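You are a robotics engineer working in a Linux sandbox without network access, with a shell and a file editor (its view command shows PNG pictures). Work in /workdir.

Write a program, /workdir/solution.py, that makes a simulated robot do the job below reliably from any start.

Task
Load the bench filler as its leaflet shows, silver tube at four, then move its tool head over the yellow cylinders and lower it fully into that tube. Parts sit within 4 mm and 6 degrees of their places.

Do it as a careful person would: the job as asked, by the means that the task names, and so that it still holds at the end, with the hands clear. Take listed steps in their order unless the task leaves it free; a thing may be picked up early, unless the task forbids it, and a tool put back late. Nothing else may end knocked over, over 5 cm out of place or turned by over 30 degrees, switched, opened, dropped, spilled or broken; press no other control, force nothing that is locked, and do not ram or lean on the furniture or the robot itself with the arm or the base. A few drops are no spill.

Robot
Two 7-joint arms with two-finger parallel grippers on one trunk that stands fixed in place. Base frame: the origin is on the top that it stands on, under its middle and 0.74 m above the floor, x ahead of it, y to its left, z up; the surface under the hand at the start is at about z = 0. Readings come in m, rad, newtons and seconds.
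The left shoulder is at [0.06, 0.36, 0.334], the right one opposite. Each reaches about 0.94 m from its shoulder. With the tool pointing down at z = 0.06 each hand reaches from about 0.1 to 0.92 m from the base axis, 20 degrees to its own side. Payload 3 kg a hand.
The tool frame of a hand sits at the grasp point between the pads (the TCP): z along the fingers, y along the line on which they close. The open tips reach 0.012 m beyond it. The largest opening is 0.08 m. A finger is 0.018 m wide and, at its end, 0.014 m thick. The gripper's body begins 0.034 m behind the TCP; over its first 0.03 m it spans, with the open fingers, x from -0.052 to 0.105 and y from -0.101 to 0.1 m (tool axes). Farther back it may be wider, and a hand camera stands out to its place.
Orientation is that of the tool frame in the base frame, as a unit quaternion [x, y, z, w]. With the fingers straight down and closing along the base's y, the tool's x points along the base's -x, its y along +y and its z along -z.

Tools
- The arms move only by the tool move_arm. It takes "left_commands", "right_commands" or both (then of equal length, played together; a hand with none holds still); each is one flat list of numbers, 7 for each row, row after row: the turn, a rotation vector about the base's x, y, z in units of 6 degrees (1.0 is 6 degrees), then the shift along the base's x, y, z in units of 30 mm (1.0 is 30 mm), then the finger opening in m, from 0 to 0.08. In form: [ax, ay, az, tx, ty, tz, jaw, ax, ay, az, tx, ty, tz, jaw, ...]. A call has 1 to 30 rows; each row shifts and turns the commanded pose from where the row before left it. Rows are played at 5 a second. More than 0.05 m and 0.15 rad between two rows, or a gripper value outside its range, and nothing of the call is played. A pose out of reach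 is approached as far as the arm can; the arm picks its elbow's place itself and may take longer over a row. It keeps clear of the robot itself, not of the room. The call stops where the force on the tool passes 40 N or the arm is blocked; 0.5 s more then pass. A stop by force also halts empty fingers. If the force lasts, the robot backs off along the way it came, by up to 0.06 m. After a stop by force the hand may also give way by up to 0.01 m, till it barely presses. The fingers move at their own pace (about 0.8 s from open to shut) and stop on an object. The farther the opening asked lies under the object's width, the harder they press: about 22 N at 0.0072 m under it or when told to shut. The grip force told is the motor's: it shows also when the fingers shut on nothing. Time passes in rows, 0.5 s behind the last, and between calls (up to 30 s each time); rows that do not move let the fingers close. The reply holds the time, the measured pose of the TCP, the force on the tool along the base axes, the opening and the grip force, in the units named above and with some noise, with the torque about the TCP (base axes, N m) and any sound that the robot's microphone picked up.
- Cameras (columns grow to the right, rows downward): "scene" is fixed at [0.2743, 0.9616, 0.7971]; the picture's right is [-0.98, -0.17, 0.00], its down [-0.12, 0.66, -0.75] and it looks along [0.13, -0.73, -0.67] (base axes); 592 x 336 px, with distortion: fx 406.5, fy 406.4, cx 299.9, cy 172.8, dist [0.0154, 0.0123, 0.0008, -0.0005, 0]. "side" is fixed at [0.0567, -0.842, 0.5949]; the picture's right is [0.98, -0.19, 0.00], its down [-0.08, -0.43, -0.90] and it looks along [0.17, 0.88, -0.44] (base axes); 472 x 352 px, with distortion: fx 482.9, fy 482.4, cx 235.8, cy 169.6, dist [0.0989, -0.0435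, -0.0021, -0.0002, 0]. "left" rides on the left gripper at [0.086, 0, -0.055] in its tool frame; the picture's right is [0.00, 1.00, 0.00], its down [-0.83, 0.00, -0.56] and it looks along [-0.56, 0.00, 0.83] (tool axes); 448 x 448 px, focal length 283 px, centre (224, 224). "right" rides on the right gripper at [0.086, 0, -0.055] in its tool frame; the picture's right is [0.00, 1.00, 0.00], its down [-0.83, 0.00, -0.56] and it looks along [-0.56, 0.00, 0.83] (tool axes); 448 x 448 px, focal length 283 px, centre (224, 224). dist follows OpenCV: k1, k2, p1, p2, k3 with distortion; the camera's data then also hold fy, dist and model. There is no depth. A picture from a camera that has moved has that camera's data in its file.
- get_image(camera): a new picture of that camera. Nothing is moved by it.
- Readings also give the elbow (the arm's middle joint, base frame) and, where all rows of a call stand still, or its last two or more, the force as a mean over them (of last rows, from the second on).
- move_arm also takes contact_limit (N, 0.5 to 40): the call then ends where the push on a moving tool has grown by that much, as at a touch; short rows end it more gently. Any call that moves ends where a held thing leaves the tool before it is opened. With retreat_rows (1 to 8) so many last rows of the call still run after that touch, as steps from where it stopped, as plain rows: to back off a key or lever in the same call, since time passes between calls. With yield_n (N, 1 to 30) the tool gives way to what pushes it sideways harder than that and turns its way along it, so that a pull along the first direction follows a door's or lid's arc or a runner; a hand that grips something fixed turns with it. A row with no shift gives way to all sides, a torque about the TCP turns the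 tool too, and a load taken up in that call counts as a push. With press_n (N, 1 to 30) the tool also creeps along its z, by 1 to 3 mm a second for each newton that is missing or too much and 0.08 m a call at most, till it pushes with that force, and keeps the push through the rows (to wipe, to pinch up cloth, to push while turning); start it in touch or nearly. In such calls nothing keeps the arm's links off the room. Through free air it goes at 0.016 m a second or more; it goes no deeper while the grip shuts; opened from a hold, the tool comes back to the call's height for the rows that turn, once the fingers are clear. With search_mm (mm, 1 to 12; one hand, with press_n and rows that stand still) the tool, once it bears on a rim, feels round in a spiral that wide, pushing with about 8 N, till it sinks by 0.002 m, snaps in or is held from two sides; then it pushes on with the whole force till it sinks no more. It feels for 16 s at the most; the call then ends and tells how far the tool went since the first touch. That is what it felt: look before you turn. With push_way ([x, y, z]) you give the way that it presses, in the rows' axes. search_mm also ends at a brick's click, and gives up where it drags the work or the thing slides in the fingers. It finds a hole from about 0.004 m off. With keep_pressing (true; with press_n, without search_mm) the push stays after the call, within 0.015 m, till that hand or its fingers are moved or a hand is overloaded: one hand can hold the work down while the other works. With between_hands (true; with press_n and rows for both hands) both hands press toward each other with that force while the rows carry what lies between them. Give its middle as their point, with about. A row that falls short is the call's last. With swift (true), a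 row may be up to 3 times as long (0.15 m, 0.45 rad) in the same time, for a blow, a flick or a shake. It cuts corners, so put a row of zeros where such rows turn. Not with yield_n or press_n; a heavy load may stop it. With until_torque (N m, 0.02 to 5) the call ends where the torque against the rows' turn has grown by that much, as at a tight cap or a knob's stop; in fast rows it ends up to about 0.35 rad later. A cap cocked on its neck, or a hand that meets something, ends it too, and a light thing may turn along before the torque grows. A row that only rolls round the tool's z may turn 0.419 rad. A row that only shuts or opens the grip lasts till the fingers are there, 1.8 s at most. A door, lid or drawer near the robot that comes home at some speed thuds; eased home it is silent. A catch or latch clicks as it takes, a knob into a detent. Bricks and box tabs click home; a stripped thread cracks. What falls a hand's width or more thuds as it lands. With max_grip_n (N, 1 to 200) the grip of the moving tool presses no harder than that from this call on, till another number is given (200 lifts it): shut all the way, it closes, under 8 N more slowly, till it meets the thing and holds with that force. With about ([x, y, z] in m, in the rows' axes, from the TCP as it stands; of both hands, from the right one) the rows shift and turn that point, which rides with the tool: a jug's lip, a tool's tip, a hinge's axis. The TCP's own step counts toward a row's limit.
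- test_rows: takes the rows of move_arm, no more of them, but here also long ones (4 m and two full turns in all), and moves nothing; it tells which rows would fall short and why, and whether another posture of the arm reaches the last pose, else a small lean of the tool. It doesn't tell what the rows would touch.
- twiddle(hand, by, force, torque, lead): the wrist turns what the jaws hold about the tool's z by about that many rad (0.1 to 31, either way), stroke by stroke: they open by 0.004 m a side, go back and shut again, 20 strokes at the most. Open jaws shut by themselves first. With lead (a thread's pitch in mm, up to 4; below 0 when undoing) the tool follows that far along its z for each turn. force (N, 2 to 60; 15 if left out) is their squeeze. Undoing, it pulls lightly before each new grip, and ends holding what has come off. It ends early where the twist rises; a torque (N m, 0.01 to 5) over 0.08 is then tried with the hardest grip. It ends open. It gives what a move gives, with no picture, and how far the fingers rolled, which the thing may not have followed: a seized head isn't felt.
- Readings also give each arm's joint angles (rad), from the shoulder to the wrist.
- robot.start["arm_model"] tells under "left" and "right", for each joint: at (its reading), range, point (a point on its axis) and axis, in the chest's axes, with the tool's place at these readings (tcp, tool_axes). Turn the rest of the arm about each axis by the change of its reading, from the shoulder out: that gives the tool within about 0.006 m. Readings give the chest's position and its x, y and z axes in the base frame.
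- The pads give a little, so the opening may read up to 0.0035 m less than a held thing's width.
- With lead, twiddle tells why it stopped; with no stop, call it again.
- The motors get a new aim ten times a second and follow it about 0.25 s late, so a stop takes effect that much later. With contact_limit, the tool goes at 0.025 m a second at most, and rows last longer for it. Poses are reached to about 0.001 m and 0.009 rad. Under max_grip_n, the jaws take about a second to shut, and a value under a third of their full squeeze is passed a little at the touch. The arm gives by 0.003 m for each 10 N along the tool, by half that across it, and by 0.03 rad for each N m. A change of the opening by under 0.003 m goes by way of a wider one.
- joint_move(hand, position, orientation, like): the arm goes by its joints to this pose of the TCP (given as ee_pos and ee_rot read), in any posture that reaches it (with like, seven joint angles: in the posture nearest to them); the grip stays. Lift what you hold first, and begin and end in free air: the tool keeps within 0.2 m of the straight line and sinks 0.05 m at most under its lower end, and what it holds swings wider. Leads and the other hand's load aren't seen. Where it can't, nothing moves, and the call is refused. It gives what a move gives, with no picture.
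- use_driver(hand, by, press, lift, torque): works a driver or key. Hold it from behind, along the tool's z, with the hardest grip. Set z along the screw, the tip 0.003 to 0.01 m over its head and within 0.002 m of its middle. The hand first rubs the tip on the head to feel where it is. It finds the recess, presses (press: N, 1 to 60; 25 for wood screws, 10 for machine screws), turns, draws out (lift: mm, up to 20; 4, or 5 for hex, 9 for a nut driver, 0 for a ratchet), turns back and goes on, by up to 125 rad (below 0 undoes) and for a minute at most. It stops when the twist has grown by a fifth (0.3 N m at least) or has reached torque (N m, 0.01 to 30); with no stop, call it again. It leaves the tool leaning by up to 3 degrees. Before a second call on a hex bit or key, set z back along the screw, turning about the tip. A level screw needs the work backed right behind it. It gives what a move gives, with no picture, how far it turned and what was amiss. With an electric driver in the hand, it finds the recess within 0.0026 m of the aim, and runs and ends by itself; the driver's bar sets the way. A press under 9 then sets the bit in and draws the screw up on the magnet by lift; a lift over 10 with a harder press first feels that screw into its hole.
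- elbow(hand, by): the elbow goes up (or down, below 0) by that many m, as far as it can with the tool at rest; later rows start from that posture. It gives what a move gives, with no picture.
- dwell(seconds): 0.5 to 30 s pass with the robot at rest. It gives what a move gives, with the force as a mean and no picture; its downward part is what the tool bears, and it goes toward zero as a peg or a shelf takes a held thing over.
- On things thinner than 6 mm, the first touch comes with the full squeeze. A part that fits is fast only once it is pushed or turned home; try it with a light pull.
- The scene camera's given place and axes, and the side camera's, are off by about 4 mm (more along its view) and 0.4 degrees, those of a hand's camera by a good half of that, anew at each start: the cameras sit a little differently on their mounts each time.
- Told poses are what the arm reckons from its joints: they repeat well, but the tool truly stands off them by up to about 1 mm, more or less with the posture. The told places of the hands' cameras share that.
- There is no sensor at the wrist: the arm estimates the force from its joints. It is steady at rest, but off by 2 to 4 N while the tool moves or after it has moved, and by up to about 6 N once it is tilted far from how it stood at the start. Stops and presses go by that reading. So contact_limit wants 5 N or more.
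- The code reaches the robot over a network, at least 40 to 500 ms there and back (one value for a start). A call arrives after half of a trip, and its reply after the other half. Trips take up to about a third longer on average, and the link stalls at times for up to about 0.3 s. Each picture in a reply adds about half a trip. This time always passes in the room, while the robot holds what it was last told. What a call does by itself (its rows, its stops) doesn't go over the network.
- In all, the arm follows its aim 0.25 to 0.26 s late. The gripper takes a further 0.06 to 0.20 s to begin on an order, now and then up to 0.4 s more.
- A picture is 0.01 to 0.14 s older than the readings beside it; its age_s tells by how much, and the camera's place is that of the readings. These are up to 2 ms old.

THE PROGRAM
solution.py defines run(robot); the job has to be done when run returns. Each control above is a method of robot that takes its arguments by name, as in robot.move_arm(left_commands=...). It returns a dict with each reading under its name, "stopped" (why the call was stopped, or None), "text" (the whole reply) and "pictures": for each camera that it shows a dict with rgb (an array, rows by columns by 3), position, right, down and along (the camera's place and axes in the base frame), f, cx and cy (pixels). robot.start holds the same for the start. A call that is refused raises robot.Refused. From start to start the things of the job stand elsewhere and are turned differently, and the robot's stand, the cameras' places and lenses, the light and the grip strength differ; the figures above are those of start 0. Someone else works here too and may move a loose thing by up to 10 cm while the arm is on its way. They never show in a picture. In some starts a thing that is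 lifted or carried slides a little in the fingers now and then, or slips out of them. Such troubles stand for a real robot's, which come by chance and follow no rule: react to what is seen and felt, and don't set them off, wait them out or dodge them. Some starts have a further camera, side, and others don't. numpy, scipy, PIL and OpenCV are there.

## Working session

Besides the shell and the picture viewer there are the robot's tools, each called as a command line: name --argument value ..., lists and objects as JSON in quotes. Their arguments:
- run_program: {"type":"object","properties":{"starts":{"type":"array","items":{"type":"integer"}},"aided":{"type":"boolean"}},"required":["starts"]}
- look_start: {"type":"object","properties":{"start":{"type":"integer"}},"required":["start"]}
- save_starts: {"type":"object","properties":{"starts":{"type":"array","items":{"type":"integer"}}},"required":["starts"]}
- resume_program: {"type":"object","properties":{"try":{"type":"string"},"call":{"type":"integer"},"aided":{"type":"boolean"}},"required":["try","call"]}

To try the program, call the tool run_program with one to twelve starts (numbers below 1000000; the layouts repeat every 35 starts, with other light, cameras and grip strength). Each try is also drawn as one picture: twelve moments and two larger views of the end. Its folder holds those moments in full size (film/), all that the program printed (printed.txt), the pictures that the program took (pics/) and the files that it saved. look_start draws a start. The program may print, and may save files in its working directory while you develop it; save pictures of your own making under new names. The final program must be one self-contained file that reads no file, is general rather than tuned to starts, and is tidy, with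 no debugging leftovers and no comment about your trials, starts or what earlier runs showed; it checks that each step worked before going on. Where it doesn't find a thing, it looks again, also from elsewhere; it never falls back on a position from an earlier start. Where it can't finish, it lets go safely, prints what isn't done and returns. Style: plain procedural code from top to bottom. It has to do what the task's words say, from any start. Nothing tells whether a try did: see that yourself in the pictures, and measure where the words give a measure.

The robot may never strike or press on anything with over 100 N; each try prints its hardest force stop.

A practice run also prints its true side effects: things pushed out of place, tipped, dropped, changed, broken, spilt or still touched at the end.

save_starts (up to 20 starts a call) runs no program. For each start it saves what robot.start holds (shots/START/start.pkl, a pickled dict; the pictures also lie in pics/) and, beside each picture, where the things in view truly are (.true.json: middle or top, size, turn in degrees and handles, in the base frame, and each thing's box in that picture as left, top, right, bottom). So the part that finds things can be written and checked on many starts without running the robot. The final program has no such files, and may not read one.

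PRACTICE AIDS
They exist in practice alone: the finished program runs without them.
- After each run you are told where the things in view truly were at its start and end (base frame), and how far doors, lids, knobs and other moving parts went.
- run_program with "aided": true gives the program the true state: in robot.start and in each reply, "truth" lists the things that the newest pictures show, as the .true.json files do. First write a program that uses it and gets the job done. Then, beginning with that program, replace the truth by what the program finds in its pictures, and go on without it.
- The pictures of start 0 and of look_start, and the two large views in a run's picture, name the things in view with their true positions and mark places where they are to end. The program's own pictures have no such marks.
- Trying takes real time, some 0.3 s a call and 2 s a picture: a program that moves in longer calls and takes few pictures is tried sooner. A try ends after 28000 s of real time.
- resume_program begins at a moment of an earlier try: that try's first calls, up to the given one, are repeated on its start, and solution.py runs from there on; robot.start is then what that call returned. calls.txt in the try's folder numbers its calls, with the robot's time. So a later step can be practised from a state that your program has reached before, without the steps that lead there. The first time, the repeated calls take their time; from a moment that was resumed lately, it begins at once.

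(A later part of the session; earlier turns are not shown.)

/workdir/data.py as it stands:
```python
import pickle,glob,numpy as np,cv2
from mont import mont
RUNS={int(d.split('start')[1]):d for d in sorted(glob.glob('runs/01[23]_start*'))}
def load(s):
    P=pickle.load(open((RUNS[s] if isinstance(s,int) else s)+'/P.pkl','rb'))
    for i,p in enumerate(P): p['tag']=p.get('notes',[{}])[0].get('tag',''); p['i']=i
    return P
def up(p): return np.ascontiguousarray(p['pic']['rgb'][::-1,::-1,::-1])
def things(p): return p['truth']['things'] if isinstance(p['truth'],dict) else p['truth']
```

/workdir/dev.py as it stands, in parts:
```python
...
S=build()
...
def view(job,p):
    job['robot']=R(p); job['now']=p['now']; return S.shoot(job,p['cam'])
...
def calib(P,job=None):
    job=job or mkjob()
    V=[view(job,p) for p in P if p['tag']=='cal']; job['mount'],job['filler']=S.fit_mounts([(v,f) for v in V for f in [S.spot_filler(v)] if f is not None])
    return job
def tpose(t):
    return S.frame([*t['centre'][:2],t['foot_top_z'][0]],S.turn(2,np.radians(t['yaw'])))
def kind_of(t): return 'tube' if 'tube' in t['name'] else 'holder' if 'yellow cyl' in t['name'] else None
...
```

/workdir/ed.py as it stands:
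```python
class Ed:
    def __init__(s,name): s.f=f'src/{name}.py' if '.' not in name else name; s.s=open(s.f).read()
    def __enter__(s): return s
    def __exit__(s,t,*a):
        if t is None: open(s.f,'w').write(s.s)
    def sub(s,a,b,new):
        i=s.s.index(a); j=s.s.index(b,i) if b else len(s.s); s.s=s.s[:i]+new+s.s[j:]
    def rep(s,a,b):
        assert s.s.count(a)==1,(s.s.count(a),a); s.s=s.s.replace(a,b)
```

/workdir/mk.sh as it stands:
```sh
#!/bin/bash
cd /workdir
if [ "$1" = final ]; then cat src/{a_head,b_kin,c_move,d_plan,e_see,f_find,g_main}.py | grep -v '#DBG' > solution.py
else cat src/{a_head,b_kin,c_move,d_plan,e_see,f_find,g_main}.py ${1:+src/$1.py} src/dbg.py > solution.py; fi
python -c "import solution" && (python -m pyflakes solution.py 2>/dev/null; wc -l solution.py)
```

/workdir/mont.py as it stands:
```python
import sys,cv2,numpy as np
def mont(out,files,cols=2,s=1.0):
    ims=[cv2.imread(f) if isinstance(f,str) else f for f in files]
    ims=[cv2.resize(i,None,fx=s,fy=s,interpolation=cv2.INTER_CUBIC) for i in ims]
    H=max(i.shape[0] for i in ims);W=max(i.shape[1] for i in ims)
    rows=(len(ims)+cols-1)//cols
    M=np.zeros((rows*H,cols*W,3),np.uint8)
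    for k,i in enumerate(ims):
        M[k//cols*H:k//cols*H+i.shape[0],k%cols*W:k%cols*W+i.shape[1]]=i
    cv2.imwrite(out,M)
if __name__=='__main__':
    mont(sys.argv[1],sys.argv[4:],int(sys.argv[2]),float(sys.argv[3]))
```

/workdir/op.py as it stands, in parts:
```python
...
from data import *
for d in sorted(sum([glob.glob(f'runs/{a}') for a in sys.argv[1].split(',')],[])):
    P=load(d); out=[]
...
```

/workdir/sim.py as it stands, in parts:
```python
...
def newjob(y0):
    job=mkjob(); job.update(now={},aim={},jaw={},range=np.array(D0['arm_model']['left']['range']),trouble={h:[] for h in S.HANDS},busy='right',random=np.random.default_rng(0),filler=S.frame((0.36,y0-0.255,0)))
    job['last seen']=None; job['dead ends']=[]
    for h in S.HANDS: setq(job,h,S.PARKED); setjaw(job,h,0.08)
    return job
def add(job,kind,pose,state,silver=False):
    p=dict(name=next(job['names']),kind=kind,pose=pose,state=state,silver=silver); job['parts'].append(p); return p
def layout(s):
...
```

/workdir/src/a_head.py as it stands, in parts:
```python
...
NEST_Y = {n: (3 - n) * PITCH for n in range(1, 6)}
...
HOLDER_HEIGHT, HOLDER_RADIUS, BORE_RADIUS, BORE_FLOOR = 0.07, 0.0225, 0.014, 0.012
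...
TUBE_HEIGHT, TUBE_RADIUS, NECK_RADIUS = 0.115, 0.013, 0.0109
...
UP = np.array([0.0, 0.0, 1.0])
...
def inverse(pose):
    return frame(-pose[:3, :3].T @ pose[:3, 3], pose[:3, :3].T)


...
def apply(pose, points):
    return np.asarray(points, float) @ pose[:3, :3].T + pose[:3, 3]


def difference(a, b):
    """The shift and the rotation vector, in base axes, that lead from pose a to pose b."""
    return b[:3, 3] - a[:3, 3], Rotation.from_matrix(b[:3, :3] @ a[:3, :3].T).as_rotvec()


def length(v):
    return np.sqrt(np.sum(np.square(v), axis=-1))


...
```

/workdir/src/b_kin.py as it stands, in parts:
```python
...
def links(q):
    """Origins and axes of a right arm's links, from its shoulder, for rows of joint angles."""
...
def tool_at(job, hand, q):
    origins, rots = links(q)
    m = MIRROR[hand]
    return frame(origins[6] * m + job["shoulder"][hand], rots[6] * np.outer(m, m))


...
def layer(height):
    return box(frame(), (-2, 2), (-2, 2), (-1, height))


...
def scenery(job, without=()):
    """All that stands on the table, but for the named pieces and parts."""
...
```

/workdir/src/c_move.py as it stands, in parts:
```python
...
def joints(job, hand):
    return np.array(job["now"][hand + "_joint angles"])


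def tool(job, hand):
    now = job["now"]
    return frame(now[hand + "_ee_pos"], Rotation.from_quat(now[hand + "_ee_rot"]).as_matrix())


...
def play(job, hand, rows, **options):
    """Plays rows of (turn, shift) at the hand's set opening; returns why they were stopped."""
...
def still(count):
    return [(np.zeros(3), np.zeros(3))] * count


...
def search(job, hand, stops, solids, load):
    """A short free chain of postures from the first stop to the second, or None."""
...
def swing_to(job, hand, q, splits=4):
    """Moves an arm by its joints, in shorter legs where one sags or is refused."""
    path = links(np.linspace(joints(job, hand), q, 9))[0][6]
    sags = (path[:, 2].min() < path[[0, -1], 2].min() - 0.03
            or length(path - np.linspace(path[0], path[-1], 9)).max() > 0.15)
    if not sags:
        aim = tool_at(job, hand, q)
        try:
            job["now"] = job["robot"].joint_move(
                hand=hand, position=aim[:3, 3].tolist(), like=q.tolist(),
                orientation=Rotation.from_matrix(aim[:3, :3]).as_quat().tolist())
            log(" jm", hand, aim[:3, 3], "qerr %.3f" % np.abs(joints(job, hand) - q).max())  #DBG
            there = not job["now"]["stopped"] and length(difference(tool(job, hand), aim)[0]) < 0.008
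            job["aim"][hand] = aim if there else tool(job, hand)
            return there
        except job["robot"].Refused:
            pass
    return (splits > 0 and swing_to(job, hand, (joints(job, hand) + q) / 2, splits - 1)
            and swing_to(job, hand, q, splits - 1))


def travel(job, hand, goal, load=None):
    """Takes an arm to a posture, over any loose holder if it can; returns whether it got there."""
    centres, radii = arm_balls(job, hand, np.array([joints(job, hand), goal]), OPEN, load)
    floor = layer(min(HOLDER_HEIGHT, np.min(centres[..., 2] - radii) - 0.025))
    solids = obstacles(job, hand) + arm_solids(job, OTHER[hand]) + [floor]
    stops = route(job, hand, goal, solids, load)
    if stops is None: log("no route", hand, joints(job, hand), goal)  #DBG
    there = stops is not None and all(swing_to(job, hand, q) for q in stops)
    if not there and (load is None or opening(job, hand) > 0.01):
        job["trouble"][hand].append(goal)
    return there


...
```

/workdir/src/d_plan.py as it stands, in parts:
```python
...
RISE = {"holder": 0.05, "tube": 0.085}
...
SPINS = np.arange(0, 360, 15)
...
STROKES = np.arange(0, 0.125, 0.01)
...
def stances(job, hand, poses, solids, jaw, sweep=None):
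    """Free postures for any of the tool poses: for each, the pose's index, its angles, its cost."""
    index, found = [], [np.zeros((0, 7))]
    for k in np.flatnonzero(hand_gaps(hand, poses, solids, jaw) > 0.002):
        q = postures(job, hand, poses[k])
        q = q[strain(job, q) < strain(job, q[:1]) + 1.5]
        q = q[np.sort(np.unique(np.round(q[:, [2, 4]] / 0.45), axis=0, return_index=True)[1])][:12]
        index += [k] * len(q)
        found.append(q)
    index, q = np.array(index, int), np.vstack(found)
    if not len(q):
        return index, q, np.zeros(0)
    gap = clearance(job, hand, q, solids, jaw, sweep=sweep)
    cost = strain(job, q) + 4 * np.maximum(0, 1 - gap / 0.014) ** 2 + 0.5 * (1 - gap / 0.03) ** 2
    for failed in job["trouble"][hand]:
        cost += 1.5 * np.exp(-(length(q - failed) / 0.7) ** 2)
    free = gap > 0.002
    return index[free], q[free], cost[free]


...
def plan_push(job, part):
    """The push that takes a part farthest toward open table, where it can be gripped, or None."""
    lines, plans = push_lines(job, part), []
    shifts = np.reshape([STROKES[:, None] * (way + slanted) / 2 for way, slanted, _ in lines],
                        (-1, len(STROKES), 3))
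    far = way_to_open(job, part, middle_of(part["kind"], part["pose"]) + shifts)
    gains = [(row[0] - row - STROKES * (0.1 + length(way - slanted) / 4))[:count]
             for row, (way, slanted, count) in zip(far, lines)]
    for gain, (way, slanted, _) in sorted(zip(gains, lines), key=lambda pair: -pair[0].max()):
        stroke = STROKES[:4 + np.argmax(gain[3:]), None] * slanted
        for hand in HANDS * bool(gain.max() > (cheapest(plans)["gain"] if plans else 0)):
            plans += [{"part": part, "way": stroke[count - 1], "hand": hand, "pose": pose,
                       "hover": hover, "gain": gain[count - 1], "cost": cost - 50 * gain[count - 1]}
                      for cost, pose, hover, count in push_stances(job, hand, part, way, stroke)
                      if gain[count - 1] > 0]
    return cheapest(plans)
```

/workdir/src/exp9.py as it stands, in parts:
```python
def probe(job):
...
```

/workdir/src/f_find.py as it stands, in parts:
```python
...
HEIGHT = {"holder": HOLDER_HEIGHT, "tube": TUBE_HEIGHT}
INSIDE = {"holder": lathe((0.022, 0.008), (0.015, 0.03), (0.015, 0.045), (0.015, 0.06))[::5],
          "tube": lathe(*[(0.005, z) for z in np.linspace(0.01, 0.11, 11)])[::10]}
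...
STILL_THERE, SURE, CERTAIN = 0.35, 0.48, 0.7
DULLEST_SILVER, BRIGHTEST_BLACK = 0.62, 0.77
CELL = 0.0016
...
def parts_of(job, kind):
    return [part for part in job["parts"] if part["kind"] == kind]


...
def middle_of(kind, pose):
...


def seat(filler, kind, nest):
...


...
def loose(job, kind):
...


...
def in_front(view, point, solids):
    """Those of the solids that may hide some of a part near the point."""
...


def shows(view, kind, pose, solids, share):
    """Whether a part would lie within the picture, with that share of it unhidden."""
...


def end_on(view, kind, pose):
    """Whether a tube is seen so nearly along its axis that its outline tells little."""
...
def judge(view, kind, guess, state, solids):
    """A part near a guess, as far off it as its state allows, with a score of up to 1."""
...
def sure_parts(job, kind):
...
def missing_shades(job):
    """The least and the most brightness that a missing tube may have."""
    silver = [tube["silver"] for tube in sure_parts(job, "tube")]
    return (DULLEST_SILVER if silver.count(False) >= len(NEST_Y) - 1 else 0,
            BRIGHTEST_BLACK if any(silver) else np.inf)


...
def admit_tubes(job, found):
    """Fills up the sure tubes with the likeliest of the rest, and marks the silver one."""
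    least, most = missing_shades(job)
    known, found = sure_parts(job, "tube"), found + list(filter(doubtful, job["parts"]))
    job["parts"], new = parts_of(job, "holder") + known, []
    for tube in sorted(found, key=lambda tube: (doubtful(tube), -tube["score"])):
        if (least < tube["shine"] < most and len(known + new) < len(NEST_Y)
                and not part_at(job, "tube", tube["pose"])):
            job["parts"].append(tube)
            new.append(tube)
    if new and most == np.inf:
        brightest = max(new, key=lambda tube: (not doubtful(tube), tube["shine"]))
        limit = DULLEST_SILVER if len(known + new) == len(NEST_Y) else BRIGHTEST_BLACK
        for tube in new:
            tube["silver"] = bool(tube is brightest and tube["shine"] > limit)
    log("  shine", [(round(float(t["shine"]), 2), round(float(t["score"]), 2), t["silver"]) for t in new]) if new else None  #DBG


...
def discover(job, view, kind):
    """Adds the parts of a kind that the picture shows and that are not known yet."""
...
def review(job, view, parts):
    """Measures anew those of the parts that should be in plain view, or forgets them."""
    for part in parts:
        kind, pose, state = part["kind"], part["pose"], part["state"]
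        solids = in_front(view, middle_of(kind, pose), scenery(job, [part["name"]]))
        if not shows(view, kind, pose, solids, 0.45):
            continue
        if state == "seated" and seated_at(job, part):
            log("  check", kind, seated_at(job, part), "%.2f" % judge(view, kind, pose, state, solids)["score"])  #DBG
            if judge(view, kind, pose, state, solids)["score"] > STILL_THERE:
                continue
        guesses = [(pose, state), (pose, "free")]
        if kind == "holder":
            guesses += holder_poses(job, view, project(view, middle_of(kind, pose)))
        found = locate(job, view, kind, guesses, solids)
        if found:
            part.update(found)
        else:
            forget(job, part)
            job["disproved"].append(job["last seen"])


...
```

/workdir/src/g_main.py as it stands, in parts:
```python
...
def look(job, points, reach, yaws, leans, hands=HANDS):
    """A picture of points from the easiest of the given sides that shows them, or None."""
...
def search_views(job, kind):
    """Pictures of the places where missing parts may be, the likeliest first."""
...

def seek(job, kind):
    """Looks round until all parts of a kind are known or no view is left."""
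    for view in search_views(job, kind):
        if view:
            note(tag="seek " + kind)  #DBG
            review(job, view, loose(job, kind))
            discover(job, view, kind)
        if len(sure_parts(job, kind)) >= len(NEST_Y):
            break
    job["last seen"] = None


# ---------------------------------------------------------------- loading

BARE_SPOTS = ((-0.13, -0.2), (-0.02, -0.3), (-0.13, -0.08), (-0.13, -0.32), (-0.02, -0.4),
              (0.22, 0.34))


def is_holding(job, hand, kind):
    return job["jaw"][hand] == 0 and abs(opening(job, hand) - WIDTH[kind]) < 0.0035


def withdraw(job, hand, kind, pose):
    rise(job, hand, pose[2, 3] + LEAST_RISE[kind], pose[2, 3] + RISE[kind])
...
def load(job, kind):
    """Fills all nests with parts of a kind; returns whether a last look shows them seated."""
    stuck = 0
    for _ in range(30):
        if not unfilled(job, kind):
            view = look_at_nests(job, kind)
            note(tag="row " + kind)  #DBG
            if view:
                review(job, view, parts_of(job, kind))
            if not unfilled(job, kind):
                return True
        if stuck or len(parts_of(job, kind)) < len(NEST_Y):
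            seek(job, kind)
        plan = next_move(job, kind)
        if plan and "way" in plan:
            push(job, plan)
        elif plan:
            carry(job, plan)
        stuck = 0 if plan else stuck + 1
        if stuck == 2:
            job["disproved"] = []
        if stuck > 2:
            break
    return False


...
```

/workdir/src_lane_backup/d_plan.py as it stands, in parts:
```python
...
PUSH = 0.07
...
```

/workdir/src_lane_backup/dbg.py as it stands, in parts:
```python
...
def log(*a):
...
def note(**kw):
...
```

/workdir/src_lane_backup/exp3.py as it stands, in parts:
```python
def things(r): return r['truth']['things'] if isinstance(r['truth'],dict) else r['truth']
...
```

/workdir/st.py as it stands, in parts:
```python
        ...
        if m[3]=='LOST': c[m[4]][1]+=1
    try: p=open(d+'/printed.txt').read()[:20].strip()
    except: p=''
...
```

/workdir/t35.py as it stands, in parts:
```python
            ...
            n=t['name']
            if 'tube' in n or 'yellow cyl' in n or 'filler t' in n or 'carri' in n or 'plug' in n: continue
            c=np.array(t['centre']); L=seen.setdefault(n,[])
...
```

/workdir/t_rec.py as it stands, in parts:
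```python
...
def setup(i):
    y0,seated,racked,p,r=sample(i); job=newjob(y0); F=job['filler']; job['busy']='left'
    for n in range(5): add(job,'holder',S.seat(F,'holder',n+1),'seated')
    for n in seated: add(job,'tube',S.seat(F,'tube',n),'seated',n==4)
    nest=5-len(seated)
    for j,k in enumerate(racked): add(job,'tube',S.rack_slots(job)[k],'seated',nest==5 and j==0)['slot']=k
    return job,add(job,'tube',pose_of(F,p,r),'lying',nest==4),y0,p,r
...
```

```bash
cd /workdir && cat > t38.py <<'E'
from sim import *
O=pickle.load(open('runs/024_start3/probe.pkl','rb')); job=newjob(.55)
O.append((np.array([2.13,0.51,-1.74,2.97,-2.5,0.06,-3.24]),)*2+(None,)); O.append((np.array([2.13,0.51,-1.74,2.97,-2.49,0.07,-.1]),)*2+(None,))
def feats(Q):
    o,r=S.links(Q); P=lambda k,v:o[k]+r[k]@np.array(v,float); z=0*o[0]
    A={'base':(z+[0,0,-.3],z+[0,0,-.19]),'foot':(z+[-.08,0,-.28],z+[0,0,-.28]),'l1':(z+[0,0,-.19],z),'sh':(P(1,(0,-.06,0)),P(1,(0,.06,0))),'up':(z,P(2,(0,0,.2))),'fore':(o[3],P(3,(-.0825,0,.15))),'l5':(P(4,(0,0,-.22)),P(4,(0,.08,-.05)))}
    B={'w':(o[4],P(4,(0,.05,0))),'l6':(o[4],P(5,(-.088,0,0))),'l7':(P(5,(-.088,0,-.04)),P(5,(-.088,0,.09))),'hand':(P(6,(0,-.07,-.07)),P(6,(0,.07,-.07))),'cam':(P(6,(.086,0,-.06)),)*2,'tip':(o[6],o[6])}
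    t=np.linspace(0,1,7)[:,None,None]; F={}
    for a,(a0,a1) in A.items():
        for b,(b0,b1) in B.items():
            if a in('fore','l5') and b in('w','l6'): continue
            F[a+'-'+b]=S.length((a0+t*(a1-a0))[:,None]-(b0+t*(b1-b0))[None]).min((0,1))
    return F
for mode in('end','path'):
    F=[{k:v.min() for k,v in feats(np.linspace(o[0],o[1] if o[2] is None else o[2],25)[-1 if mode=='end' else 0:]).items()} for o in O]
    acc={k:np.sort([f[k] for f,o in zip(F,O) if o[2] is not None])[:3] for k in F[0]}
    print(mode)
    for f,o in zip(F,O):
        if o[2] is None:
            b=sorted(f,key=lambda k:f[k]-acc[k][0])[:2]; print('  ',[(k,round(float(f[k]),3),round(float(acc[k][0]),3)) for k in b])
E
python t38.py | cut -c1-200
```

```text
end
   [('sh-hand', 0.117, 0.13), ('l5-hand', 0.174, 0.156)]
   [('sh-l6', 0.14, 0.141), ('l5-l7', 0.08, 0.079)]
   [('sh-w', 0.16, 0.154), ('l5-cam', 0.173, 0.155)]
   [('sh-w', 0.149, 0.154), ('base-w', 0.285, 0.286)]
   [('l5-hand', 0.164, 0.156), ('sh-w', 0.175, 0.154)]
   [('sh-l6', 0.119, 0.141), ('sh-l7', 0.119, 0.129)]
   [('sh-hand', 0.104, 0.13), ('fore-hand', 0.223, 0.243)]
   [('fore-hand', 0.176, 0.243), ('fore-tip', 0.231, 0.278)]
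   [('sh-w', 0.143, 0.154), ('base-w', 0.28, 0.286)]
   [('l5-cam', 0.152, 0.155), ('base-w', 0.285, 0.286)]
   [('fore-tip', 0.223, 0.278), ('l5-tip', 0.196, 0.227)]
   [('l5-hand', 0.171, 0.156), ('sh-w', 0.169, 0.154)]
   [('fore-hand', 0.215, 0.243), ('l1-tip', 0.125, 0.145)]
   [('sh-hand', 0.106, 0.13), ('l5-hand', 0.161, 0.156)]
   [('foot-w', 0.327, 0.347), ('sh-l6', 0.129, 0.141)]
   [('fore-hand', 0.218, 0.243), ('sh-tip', 0.114, 0.133)]
   [('sh-l7', 0.109, 0.129), ('sh-l6', 0.122, 0.141)]
   [('base-w', 0.294, 0.286), ('foot-w', 0.357, 0.347)]
   [('base-w', 0.287, 0.286), ('foot-w', 0.351, 0.347)]
   [('base-hand', 0.134, 0.15), ('foot-hand', 0.182, 0.193)]
   [('sh-tip', 0.08, 0.133), ('up-tip', 0.126, 0.163)]
   [('foot-l6', 0.269, 0.327), ('base-l6', 0.207, 0.262)]
   [('foot-l6', 0.269, 0.327), ('base-l6', 0.207, 0.262)]
path
   [('sh-hand', 0.117, 0.129), ('up-hand', 0.167, 0.147)]
   [('sh-l6', 0.14, 0.141), ('l5-l7', 0.08, 0.079)]
   [('sh-w', 0.16, 0.154), ('l5-cam', 0.173, 0.155)]
   [('sh-w', 0.149, 0.154), ('base-w', 0.285, 0.283)]
   [('l5-hand', 0.162, 0.153), ('sh-w', 0.175, 0.154)]
   [('sh-l6', 0.119, 0.141), ('sh-l7', 0.119, 0.129)]
   [('sh-hand', 0.102, 0.129), ('fore-hand', 0.223, 0.243)]
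   [('fore-hand', 0.176, 0.243), ('fore-tip', 0.231, 0.278)]
   [('sh-w', 0.143, 0.154), ('base-w', 0.28, 0.283)]
   [('l5-cam', 0.152, 0.155), ('sh-w', 0.153, 0.154)]
   [('fore-tip', 0.223, 0.278), ('l5-tip', 0.196, 0.227)]
   [('sh-w', 0.169, 0.154), ('l5-hand', 0.171, 0.153)]
   [('fore-hand', 0.215, 0.243), ('sh-hand', 0.108, 0.129)]
   [('sh-hand', 0.106, 0.129), ('l5-hand', 0.161, 0.153)]
   [('foot-w', 0.327, 0.341), ('base-l6', 0.25, 0.262)]
   [('fore-hand', 0.216, 0.243), ('sh-tip', 0.114, 0.133)]
   [('sh-l7', 0.109, 0.129), ('sh-l6', 0.122, 0.141)]
   [('base-w', 0.294, 0.283), ('foot-w', 0.357, 0.341)]
   [('base-w', 0.287, 0.283), ('foot-w', 0.351, 0.341)]
   [('base-hand', 0.134, 0.15), ('foot-hand', 0.182, 0.193)]
   [('sh-tip', 0.08, 0.133), ('up-tip', 0.126, 0.163)]
   [('foot-l6', 0.269, 0.327), ('base-l6', 0.207, 0.262)]
   [('foot-l6', 0.269, 0.327), ('base-l6', 0.207, 0.262)]
```

```bash
cd /workdir && cat > t39.py <<'E'
import glob,re,numpy as np
from collections import Counter
R=[]
for d in sorted(glob.glob('runs/020*')+glob.glob('runs/02[2-9]*')):
    for l in open(d+'/log.txt'):
        m=re.search(r'p(\d+)\] +locate tube (lying|free|standing) (\S+) true \[([^\]]*)\] err \[([^\]]*)\] tilt (\S+)/(\S+)',l)
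        if m: R.append((m[2],float(m[3]),np.linalg.norm(np.array(m[5].split(),float))))
for st in('lying','free','standing'):
    for name,a,b in(('<6',0,6),('<25',6,25),('far',25,1e9)):
        print(st,name,np.histogram([s for k,s,e in R if k==st and a<=e<b],[.3,.4,.48,.55,.6,.65,.7,.75,.8,1])[0])
E
python t39.py; cat t18.py | head -40; cat src/exp6.py
```

```text
lying <6 [ 9  0 21  6 15  9 14 21 85]
lying <25 [3 2 4 7 2 0 3 2 2]
lying far [640 570 250  59  18   7   3   7  15]
free <6 [0 0 3 1 4 3 2 0 0]
free <25 [2 3 0 1 4 4 2 4 0]
free far [218 131 204 109  47  17  26  11   0]
standing <6 [ 0  2  0  1  4  1  3  4 24]
standing <25 [2 1 0 0 0 0 0 0 0]
standing far [486  85   7   1   0   0   0   0   0]
from dev import *
from multiprocessing import Pool
HEAD={209:130,163:-174,397:0,237:-92,388:180,499:86,190:-89,272:-80,176:-143,283:77,356:-91,216:109,119:-143,417:-87}
def tp(t):
    if t['tilt']<1: return tpose(t)
    return None
def one(a):
    d,i=a; P=load(d); job=calib(P); p=P[i]; out=[]
    v=view(job,p); sol=list(S.filler_solids(job).values())+S.room_solids(job)
    for t in things(p):
        if 'carriage' in t['name']: job['carriage']=t['centre'][1]-job['filler'][1,3]
        if kind_of(t)=='holder' and t['tilt']<5: job['parts'].append(dict(name=next(job['names']),kind='holder',pose=tpose(t),silver=False))
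    T=[t for t in things(p) if kind_of(t)=='tube']
    def adm(job,found):
        for t in sorted(found,key=lambda t:(S.doubtful(t),-t['score'])):
            if not S.part_at(job,'tube',t['pose']): job['parts'].append(t)
    S.admit_tubes=adm
    t0=time.time(); S.discover(job,v,'tube'); dt=time.time()-t0; F=S.parts_of(job,'tube')
    for t in T:
        if S.in_picture(v,S.project(v,np.array(t['centre'])),50) and t['centre'][2]>0 and S.visible(v,np.array([t['centre']])+[0,0,.01],sol)[0] and abs(t['centre'][2]-.063)>.002 and abs(t['centre'][2]-.086)>.002:
            f=[f for f in F if S.length(S.middle_of('tube',f['pose'])-t['centre'])<0.03]
            key=f"{d[5:]} {t['name'][6]}{t['centre']}t{t['tilt']}".replace(', ',',')
            if f: f=f[0]; out.append((key,f"{f['state'][0]}{100*f['score']:.0f}/{1000*S.length(S.middle_of('tube',f['pose'])-t['centre']):.0f}"+(f"/{np.degrees(np.arctan2(f['pose'][1,2],f['pose'][0,2])):.0f}" if t['tilt']>5 else '')+f"/{100*f['shine']:.0f}"))
            else: out.append((key,f'MISS{i}'))
            if t['tilt']>5:
                g=S.laid('tube',t['centre'],np.radians(HEAD[round(1000*t['centre'][0])]),np.radians(t['tilt']))
                if not f or S.length(f['pose'][:3,3]-g[:3,3])>0.005:
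                    so=S.in_front(v,t['centre'],S.scenery({**job,'parts':S.parts_of(job,'holder')})); r=S.judge(v,'tube',g,'lying' if t['tilt']>85 else 'free',so); x=f or r
                    cv2.imwrite(f'v/k/{d[5:]}_{i}_{t["centre"][0]}.png',label(drawm(p,v,[('tube',x['pose'],so)],2,(260,260)),f"{d[14:]} {i} {'got %.2f'%f['score'] if f else 'miss'} true {r['score']:.2f}"))
    for f in F:
        if all(S.length(S.middle_of('tube',f['pose'])-t['centre'])>0.03 for t in T): out.append((d[5:]+' phantom',f"p{i}{f['state'][0]}{100*f['score']:.0f}/{100*f['shine']:.0f}{S.middle_of('tube',f['pose']).round(2)}"))
    out.append(('time',f'{dt:.0f}'))
    return out
if __name__=='__main__':
  J=[(d,p['i']) for d in [f'runs/015_start{s}' for s in(3,5,6,10)]+['runs/017_start5'] for p in load(d) if p['tag']=='search' or 79<=p['i']<92]; D={}
  for o in Pool(2).imap(one,J):
    for k,x in o: D.setdefault(k,[]).append(x)
  for k in D: print(k,' '.join(D[k]))

# ---- experiment: let each tube go once somewhere on its way, to practise the recovery
_plan_lane, _swing_to, _drop = plan_lane, swing_to, {"n": 0, "q": None}
def plan_lane(job, hand, part, target):
    stops = _plan_lane(job, hand, part, target)
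    _drop["rng"] = rng = np.random.default_rng(int(job["now"]["clock"] * 1000))
    if stops and part["state"] == "seated" and _drop["n"] < 5:
        _drop.update(q=stops[rng.integers(len(stops))], n=_drop["n"] + 1)
    return stops
def swing_to(job, hand, q, *a):
    if q is not _drop["q"]:
        return _swing_to(job, hand, q, *a)
    shift, swing = difference(job["aim"][hand], tool_at(job, hand, q)); n = max(3, int(length(swing) / 0.14) + 1); k = _drop["rng"].integers(1, n + 1)
    log("DROP", np.round(apply(inverse(job["filler"]), tool(job, hand)[:3, 3] + shift * (k - .4) / n), 3), job["filler"][:3, 3])
    rows = [[*np.degrees(swing) / 6 / n * (i < n), *shift / 0.03 / n * (i < n), 0.03 * (i >= k)] for i in range(n + 1)]
    job["now"] = job["robot"].move_arm(**{hand + "_commands": np.ravel(rows).tolist()})
    play(job, hand, still(2)); job["aim"][hand] = tool(job, hand)
    return False
```

```bash
cd /workdir && cat > t40.py <<'E'
# candidates in search views, real or phantom, with their scores in earlier pictures
from dev import *
from multiprocessing import Pool
def one(d):
    P=load(d); job=calib(P); out=[]
    first=next((p['i'] for p in P if p['tag']=='hover tube'),None)
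    if first is None: return []
    for n in S.NEST_Y: job['parts'].append(dict(name=next(job['names']),kind='holder',pose=S.seat(job['filler'],'holder',n),silver=False))
    H=list(job['parts']); eyes=[]
    for p in P[first:]:
        if p['tag'] not in('seek tube','left tube'): continue
        T=[t for q in P[max(p['i']-0,0):p['i']+1] for t in things(q) if kind_of(t)=='tube']
        v=view(job,p); key=np.r_[v['pose'][:3,3],v['pose'][:3,0]/5]
        if any(S.length(key-e)<0.04 for e in eyes) or len(eyes)>=16: continue
        eyes.append(key); job['parts']=list(H)
        for t in T:
            if t['tilt']<3 and t['centre'][2]>0.06: job['parts'].append(dict(name=next(job['names']),kind='tube',pose=tpose(t),state='seated',silver=False,score=1))
        got=[]; S.admit_tubes=lambda job,found:got.extend(found); S.missing_shades=lambda job:(0,np.inf)
        S.discover(job,v,'tube')
        T=[t for q in P[p['i']:p['i']+3] for t in things(q) if kind_of(t)=='tube']
        for f in got:
            if f['state']=='seated': continue
            f['err']=min([S.length(S.middle_of('tube',f['pose'])-t['centre']) for t in T] or [1]); f['run']=d; f['i']=p['i']; out.append(f)
    return out
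if __name__=='__main__':
    D=['runs/'+r for r in '020_start11 020_start12 020_start14 020_start6 022_start19 022_start20 022_start21 022_start5 022_start18 023_start17 023_start24 022_start15'.split()]
    pickle.dump(sum(Pool(2).map(one,D,1),[]),open('v/cands.pkl','wb'))
E
time OMP_NUM_THREADS=1 timeout 570 python t40.py
```

```text
real	7m41.182s
user	15m4.323s
sys	0m1.599s
```

```bash
cd /workdir && cat > t41.py <<'E'
from dev import *
from multiprocessing import Pool
C=pickle.load(open('v/cands.pkl','rb'))
def one(d):
    P=load(d); job=calib(P); first=next(p['i'] for p in P if p['tag']=='hover tube')
    V=[view(job,p) for p in P[:first] if p['tag'].startswith(('cal','seek','row'))]; out=[]
    for f in C:
        if f['run']!=d: continue
        m=S.middle_of('tube',f['pose']); sc=[]
        for v in V:
            sol=S.in_front(v,m,S.scenery(job))
            if S.shows(v,'tube',f['pose'],sol,0.3) and not S.end_on(v,'tube',f['pose']): sc.append(S.judge(v,'tube',f['pose'],f['state'],sol)['score'])
        out.append({**f,'ref':sorted(sc)[::-1]+[-1],'at':S.apply(S.inverse(job['filler']),m)})
    return out
R_=sum(Pool(2).map(one,sorted({f['run'] for f in C}),1),[]); pickle.dump(R_,open('v/cands2.pkl','wb'))
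fmt=lambda f:f"{f['state'][0]}{100*f['score']:.0f}/{100*f['ref'][0]:.0f}/s{100*f['shine']:.0f}"+str((100*f['at']).round().astype(int).tolist()).replace(' ','')
print('REAL',' '.join(fmt(f) for f in sorted(R_,key=lambda f:-f['score']) if f['err']<0.025))
ph=[f for f in sorted(R_,key=lambda f:-f['score']) if f['err']>=0.025]
print(len(ph),'PHANTOM',' '.join(fmt(f) for f in ph if f['score']>0.6))
print('DARK',' '.join(fmt(f) for f in ph if f['score']<=0.6 and f['shine']<0.77))
E
time OMP_NUM_THREADS=1 timeout 570 python t41.py
```

```text
REAL s92/-1/s56[15,18,6] s92/-0/s56[15,18,6] s91/-100/s57[17,40,6] s89/9/s55[12,12,6] l86/-12/s50[23,20,1] l85/-12/s50[23,20,1] l84/-11/s62[22,32,1] l84/-11/s44[22,32,1] l84/-11/s48[22,32,1] l83/9/s49[25,27,1] l81/-12/s60[19,23,1] l81/-12/s60[19,23,1] s81/-1/s44[15,19,6] l80/-100/s50[13,22,1] l80/-12/s61[23,20,1] l80/-12/s51[24,17,1] l79/-1/s51[17,29,1] l78/-12/s54[19,18,1] l76/-100/s54[13,22,1] l76/-7/s81[0,45,1] s74/2/s50[17,36,6] l74/-100/s50[11,0,1] f73/-100/s53[13,18,1] l71/9/s52[11,-19,1] l71/-6/s82[0,47,1] l70/-12/s56[24,19,1] l70/-6/s74[0,47,1] l70/-7/s74[0,45,1] l69/-100/s58[13,22,1] l69/-12/s97[14,20,1] l69/-12/s55[23,21,1] f68/-12/s53[-12,-20,0] l66/-100/s51[11,0,1] l65/-12/s99[14,19,1] l64/-0/s60[17,29,1] l63/-100/s84[1,54,1] l63/-100/s97[12,72,1] f62/-100/s102[13,73,1] l62/-100/s87[1,54,1] l61/-100/s49[12,18,1] l60/-100/s69[11,18,1] l60/-100/s69[11,18,1] l60/9/s47[11,-19,1] l53/-12/s91[14,19,1]
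110 PHANTOM l80/24/s121[1,28,2] l80/23/s124[-1,29,2] l80/22/s121[1,28,2] l79/9/s122[1,29,2] l79/9/s122[1,29,2] l78/26/s120[1,29,2] l78/22/s121[-3,25,2] f78/6/s81[11,-14,8] l77/43/s119[0,29,2] l77/16/s118[1,29,2] f77/-2/s119[3,28,7] f75/-7/s80[0,33,5] f74/-7/s119[3,28,8] l72/19/s125[1,29,2] f72/7/s119[3,28,9] l70/27/s69[-4,-5,3] l68/18/s121[1,29,2] l68/20/s85[1,34,5] f67/-10/s69[4,31,12] s67/-8/s55[11,3,6] f65/43/s68[14,-25,8] f65/32/s109[5,-13,2] f65/3/s82[0,36,7] l64/59/s56[-4,10,3] f62/-100/s70[34,36,5] f62/3/s92[1,34,4] l62/25/s51[-5,14,3] l62/23/s88[11,-19,1] f62/5/s84[1,36,8] l62/-100/s83[-43,28,1] l61/55/s90[0,-19,4] f60/32/s70[14,-25,8] f60/58/s45[-4,11,2] f60/8/s91[12,7,6]
DARK l60/44/s56[-5,8,3] l58/36/s56[-5,5,3] l57/39/s57[-4,-13,2] f55/2/s65[5,31,9] f55/52/s63[5,32,10] f55/52/s65[5,32,9] l55/38/s65[-4,-13,3] f54/6/s71[7,32,9] f54/21/s75[13,-19,5] f53/36/s69[3,20,2] f52/48/s71[5,33,10] f52/36/s74[16,-27,9] f52/-18/s51[9,36,9] l52/38/s52[-4,-7,3] f51/51/s64[5,32,10] f51/-8/s54[15,3,8] l50/46/s56[-4,-8,2] l50/-100/s77[-57,31,1] l50/42/s61[-4,-13,3] l49/42/s58[-4,-8,3] f49/51/s65[13,-24,9] l49/38/s64[-4,-13,3] f49/27/s75[11,-3,9] l49/44/s59[-4,-8,3] l48/37/s53[-4,0,2] l48/41/s62[-4,-7,3] l48/42/s58[-4,-8,3] l48/49/s55[-4,1,3]
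real	0m24.522s
user	0m43.043s
sys	0m1.335s
```

```bash
cd /workdir && python - <<'E'
import glob,re
s=[];b=[]
for d in sorted(glob.glob('runs/01[789]*')+glob.glob('runs/02*')):
    for l in open(d+'/log.txt'):
        if 'shine [' in l:
            try: v=eval(l.split('shine ')[1])
            except: continue
            if len(v)==5 and len(v[0])==3: s+=[x[0] for x in v if x[2]]; b+=[max(x[0] for x in v if not x[2])]
print(sorted(s)); print(sorted(b)[-10:])
E
grep -n "doubtful\|\"score\"\]\|trouble" src/[c-g]_*.py | cut -c1-170
```

```text
[0.86, 0.86, 0.88, 0.9, 0.9, 0.9, 0.9, 0.91, 0.91, 0.92, 0.92, 0.92, 0.92, 0.93, 0.93, 0.93, 0.93, 0.93, 0.94, 0.94, 0.95, 0.95, 0.95, 0.95, 0.96, 0.97, 0.97, 0.97, 0.98, 1.0]
[0.63, 0.63, 0.64, 0.65, 0.65, 0.65, 0.66, 0.66, 0.68, 0.68]
src/c_move.py:210:        job["trouble"][hand].append(goal)
src/d_plan.py:40:    for failed in job["trouble"][hand]:
src/f_find.py:171:        if not best or state == best["state"] or best["score"] < 0.96 - 1.5 * STATES[state][1]:
src/f_find.py:173:            if not best or part["score"] > best["score"]:
src/f_find.py:184:        if part["state"] in ("lying", "free") and part["score"] > STILL_THERE:
src/f_find.py:195:    if part["score"] > 0.3: log("  locate", kind, part["state"], "%.2f" % part["score"], against(kind, part["pose"]))  #DBG
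src/f_find.py:196:    return part if part["score"] > SURE else None
src/f_find.py:286:def doubtful(part):
src/f_find.py:287:    return part["kind"] == "tube" and part["state"] != "seated" and part["score"] < CERTAIN
src/f_find.py:291:    return [part for part in parts_of(job, kind) if not doubtful(part)]
src/f_find.py:325:    known, found = sure_parts(job, "tube"), found + list(filter(doubtful, job["parts"]))
src/f_find.py:327:    for tube in sorted(found, key=lambda tube: (doubtful(tube), -tube["score"])):
src/f_find.py:333:        brightest = max(new, key=lambda tube: (not doubtful(tube), tube["shine"]))
src/f_find.py:337:    log("  shine", [(round(float(t["shine"]), 2), round(float(t["score"]), 2), t["silver"]) for t in new]) if new else None  #DBG
src/f_find.py:379:            log("  check", kind, seated_at(job, part), "%.2f" % judge(view, kind, pose, state, solids)["score"])  #DBG
src/f_find.py:380:            if judge(view, kind, pose, state, solids)["score"] > STILL_THERE:
src/g_main.py:133:        job["trouble"][hand].append(joints(job, hand))
src/g_main.py:284:            job["trouble"][hand].append(joints(job, hand))
src/g_main.py:465:           "trouble": {hand: [] for hand in HANDS}, "busy": "left",
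```

```bash
cd /workdir && python - <<'E'
from ed import Ed
with Ed('d_plan') as e:
    e.rep('''        cost += 1.5 * np.exp(-(length(q - failed) / 0.7) ** 2)''','''        apart = (links(q)[0][4] - links(failed)[0][4]) * [1, 1, 0.3]
        cost += 2 * np.exp(-(length(apart) / 0.05) ** 2)''')
    e.rep('''    gains = [(row[0] - row - STROKES * (0.1 + length(way - slanted) / 4))[:count]
             for row, (way, slanted, count) in zip(far, lines)]''','''    gains = [(row - STROKES * (0.1 + length(way - slanted) / 4))[:count]
             for row, (way, slanted, count) in zip(np.minimum(far[:, :1] - far, 1.5 * STROKES), lines)]''')
with Ed('c_move') as e:
    e.rep('over any loose holder if it can','over any loose part if it can')
    e.rep('floor = layer(min(HOLDER_HEIGHT,','floor = layer(min(TUBE_HEIGHT,')
    e.rep('''"qerr %.3f" % np.abs(joints(job, hand) - q).max())''','''"qerr %.3f" % np.abs(joints(job, hand) - q).max(), joints(job, hand).round(3).tolist())''')
with Ed('f_find') as e:
    e.rep('DULLEST_SILVER, BRIGHTEST_BLACK = 0.62, 0.77','DULLEST_SILVER, BRIGHTEST_BLACK, BRIGHTEST_SILVER = 0.62, 0.77, 1.14')
    e.rep('if any(silver) else np.inf)','if any(silver) else BRIGHTEST_SILVER)')
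    e.rep('if new and most == np.inf:','if new and most == BRIGHTEST_SILVER:')
    e.rep('''    return part["kind"] == "tube" and part["state"] != "seated" and part["score"] < CERTAIN
''','''    """Whether a loose tube may yet be a mere pattern; each picture that agrees adds to its proof."""
    return part["kind"] == "tube" and part["state"] != "seated" and part["proof"] < CERTAIN - SURE
''')
    e.rep('''    return part if part["score"] > SURE else None''','''    return {**part, "proof": part["score"] - SURE} if part["score"] > SURE else None''')
    e.rep('''        if found:
            part.update(found)''','''        if found:
            same = length(apply(found["pose"] - pose, [0 * UP, HEIGHT[kind] * UP])).max() < 0.01
            part.update(found, proof=found["proof"] + same * part["proof"])''')
with Ed('g_main') as e:
    e.sub('def seek(job, kind):','# ---------------------------------------------------------------- loading','''def seek(job, kind):
    """Looks round until all parts of a kind are known or no view is left."""
    def study(view):
        if view:
            note(tag="seek " + kind)  #DBG
            review(job, view, loose(job, kind))
            discover(job, view, kind)

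    checked = set()
    for view in search_views(job, kind):
        study(view)
        for part in filter(doubtful, job["parts"]):
            if part["name"] not in checked:
                checked.add(part["name"])
                study(look(job, apply(part["pose"], INSIDE[kind]), 0.25, SPINS[::2], (0, -15)))
        if len(sure_parts(job, kind)) >= len(NEST_Y):
            break
    for part in filter(doubtful, job["parts"]):
        part["proof"] = CERTAIN - SURE
    job["last seen"] = None


''')
    e.rep('''    stuck = 0
    for _ in range(30):''','''    stuck, known = 0, len(NEST_Y)
    for _ in range(45):''')
    e.rep('''        if stuck or len(parts_of(job, kind)) < len(NEST_Y):
            seek(job, kind)
''','''        if stuck or len(sure_parts(job, kind)) < known:
            seek(job, kind)
            known = len(parts_of(job, kind))
''')
with Ed('sim.py') as e: e.rep("state=state,silver=silver)","state=state,silver=silver,proof=1)")
with Ed('t_rec.py') as e: e.rep("job['busy']='left'\n","job['busy']='left'; job['carriage']=float(os.environ.get('CAR',0.255))\n")
E
./mk.sh; CAR=-0.15 OMP_NUM_THREADS=1 timeout 560 python t_rec.py 1000,1009,1011,1021,1025,1026,1028,1006 | cut -c1-260
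```

```text
2114 solution.py
ok 1000 H y45 (-1,33,1 h-7) Pl[12,-0](10,32,1 h-9) Pl[2,0](11,33,1 h-9) Nl4 5s
ok 1009 T y45 (0,37,5 h-176) Sl3 Nl1 4s
XX 1011 C y45 (4,28,2 h-67) . . . . ... Pl[-5,-2](-1,26,2 h-67) Pl[6,0](5,28,2 h-67) 34s
XX 1021 C y45 (3,30,2 h-51) . . Pl[-4,-3](-2,25,2 h-51) Pl[2,2](1,28,2 h-51) ... Pl[3,-4](8,21,2 h-56) Pl[0,-3](10,20,2 h-42) 19s
XX 1025 C y40 (2,28,2 h-90) Pl[3,0](2,28,2 h-133) Pl[2,2](4,30,2 h-131) . 5s
ok 1026 T y45 (4,31,5 h-62 t36) Nl4 0s
ok 1028 H y40 (-5,24,2 h-40) Pl[5,6](0,30,2 h-40) Pl[-4,-5](-4,25,2 h-37) Pl[2,2](-2,27,2 h-40) Ll4 Nl4 9s
XX 1006 B y45 (-21,17,1 h-82) Pl[1,-2](-21,16,1 h-85) . . . . 27s
4 8
```

```bash
cd /workdir && cat > src/exp8.py <<'E'

# ---- experiment: let each tube go once somewhere on its way, to practise the recovery
_plan_bypass, _swing_to, _drop = plan_bypass, swing_to, {"n": 0, "q": None}
def plan_bypass(job, hand, part, target):
    stops = list(_plan_bypass(job, hand, part, target))
    _drop["rng"] = rng = np.random.default_rng(int(job["now"]["clock"] * 1000))
    if stops and part["kind"] == "tube" and part["state"] == "seated" and _drop["n"] < 5 and is_holding(job, hand, "tube"):
        w = length(np.diff(links(np.array([joints(job, hand)] + stops))[0][6], axis=0)) + 0.03
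        _drop.update(q=stops[rng.choice(len(stops), p=w / w.sum())], n=_drop["n"] + 1)
    return stops
def swing_to(job, hand, q, *a):
    if q is not _drop["q"]:
        return _swing_to(job, hand, q, *a)
    q0 = joints(job, hand); rng = _drop["rng"]; L = length(links(q0)[0][6] - links(q)[0][6]); v = rng.uniform(0.06, 0.2)
    t0 = max(0, rng.uniform(0, 1) - 0.4 * v / L)
    if t0 * L > 0.01: _swing_to(job, hand, q0 + t0 * (q - q0))
    dt = min(v / 5 / L, 0.13 / max(length(difference(tool_at(job, hand, q0), tool_at(job, hand, q))[1]), 0.01))
    T = [tool_at(job, hand, q0 + min(1, t0 + k * dt) * (q - q0)) for k in range(5)]
    log("DROP", np.round(apply(inverse(job["filler"]), T[2][:3, 3]), 3), job["filler"][:3, 3])
    rows = [[*np.degrees(difference(T[i], T[i + 1])[1]) / 6, *difference(T[i], T[i + 1])[0] / 0.03, 0.032 * (i >= 1)] for i in range(4)]
    try: job["now"] = job["robot"].move_arm(**{hand + "_commands": np.ravel(rows).tolist()})
    except job["robot"].Refused: pass
    play(job, hand, still(2)); job["aim"][hand] = tool(job, hand)
    return False
STEPS = STEPS[:3]
E
cat > tr.py <<'E'
# tube story of a run in the filler's frame (cm): events and true tube moves
import sys,re,glob
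from data import *
for d in sorted(sum([glob.glob(f'runs/{a}') for a in sys.argv[1].split(',')],[])):
    P=load(d); ev=[]; kind=sys.argv[2] if len(sys.argv)>2 else 'tube'; seen=[]; txt=open(d+'/log.txt').read()
    F=np.array(re.search(r'rms \S+ \[([^\]]*)\]',txt)[1].split(),float); cm=lambda v:str([round(100*x) for x in v]).replace(', ',','); fc=lambda v:cm(np.array(v)-F[:len(v)])
    for p in P:
        for t in things(p) if p['truth'] else []:
            c=np.array(t['centre'])
            if ('tube' if kind=='tube' else 'yellow cyl') in t['name'] and (t['tilt']>4 or kind=='tube' and min(abs(c[2]-.063),abs(c[2]-.086))>.0015):
                if not any(np.abs(c-s).max()<0.012 for s in seen): seen.append(c); ev.append((p['n']+.5,f"p{p['i']}{t['name'][6]}{fc(c)}"+f"t{t['tilt']}"*(t['tilt']!=90)))
    looks=0
    for l in txt.split('\n'):
        m=re.match(r'\[(\d+) (\d+) p-?\d+\] +(look|DROP|PUSH|NOT GRIPPED|no route|LOST|CARRY '+kind+'|TEXT.*passed|TEXT.*blocked|TEXT.*leant|NO BYPASS|UNCLEAR|REFUSED|RISE CUT|Trace|slid)(.*)',l)
        if not m: continue
        k,r=m[3],m[4]; f=[float(x) for x in re.findall(r'-?\d+\.\d*',r)]
        if k=='look': looks+=1; continue
        s={'DROP':lambda:'\n DROP'+cm(f[:3]),'PUSH':lambda:f'P{r.split()[1][0]}{f[0]:.0f}'+fc(f[1:3])+cm(f[7:9]),'CARRY '+kind:lambda:f'C{r.split()[1][0]}{f[0]:.0f}'+fc(f[1:4])+'>'+fc(f[7:9])}.get(k,lambda:('LEANT' if 'leant' in k else 'FORCE' if 'TEXT' in k else k)+'@'+m[1]*(k!='REFUSED'))()
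        if looks>2 and any('DROP' in e[1] or 'LOST' in e[1] for e in ev): s=f'({looks} looks)'+s
        looks=0; ev.append((int(m[1]),s))
    out=[]
    for _,s in sorted(ev,key=lambda e:e[0]):
        if s not in out[-3:] and not(s.startswith('LOST') and out and 'DROP' in out[-1]): out.append(s)
    print('==',d,f'y0={F[1]+.255:.2f}',' '.join(out),f'({looks} looks)',open(d+'/printed.txt').read()[:8])
E
./mk.sh exp8
```

```text
2139 solution.py
```

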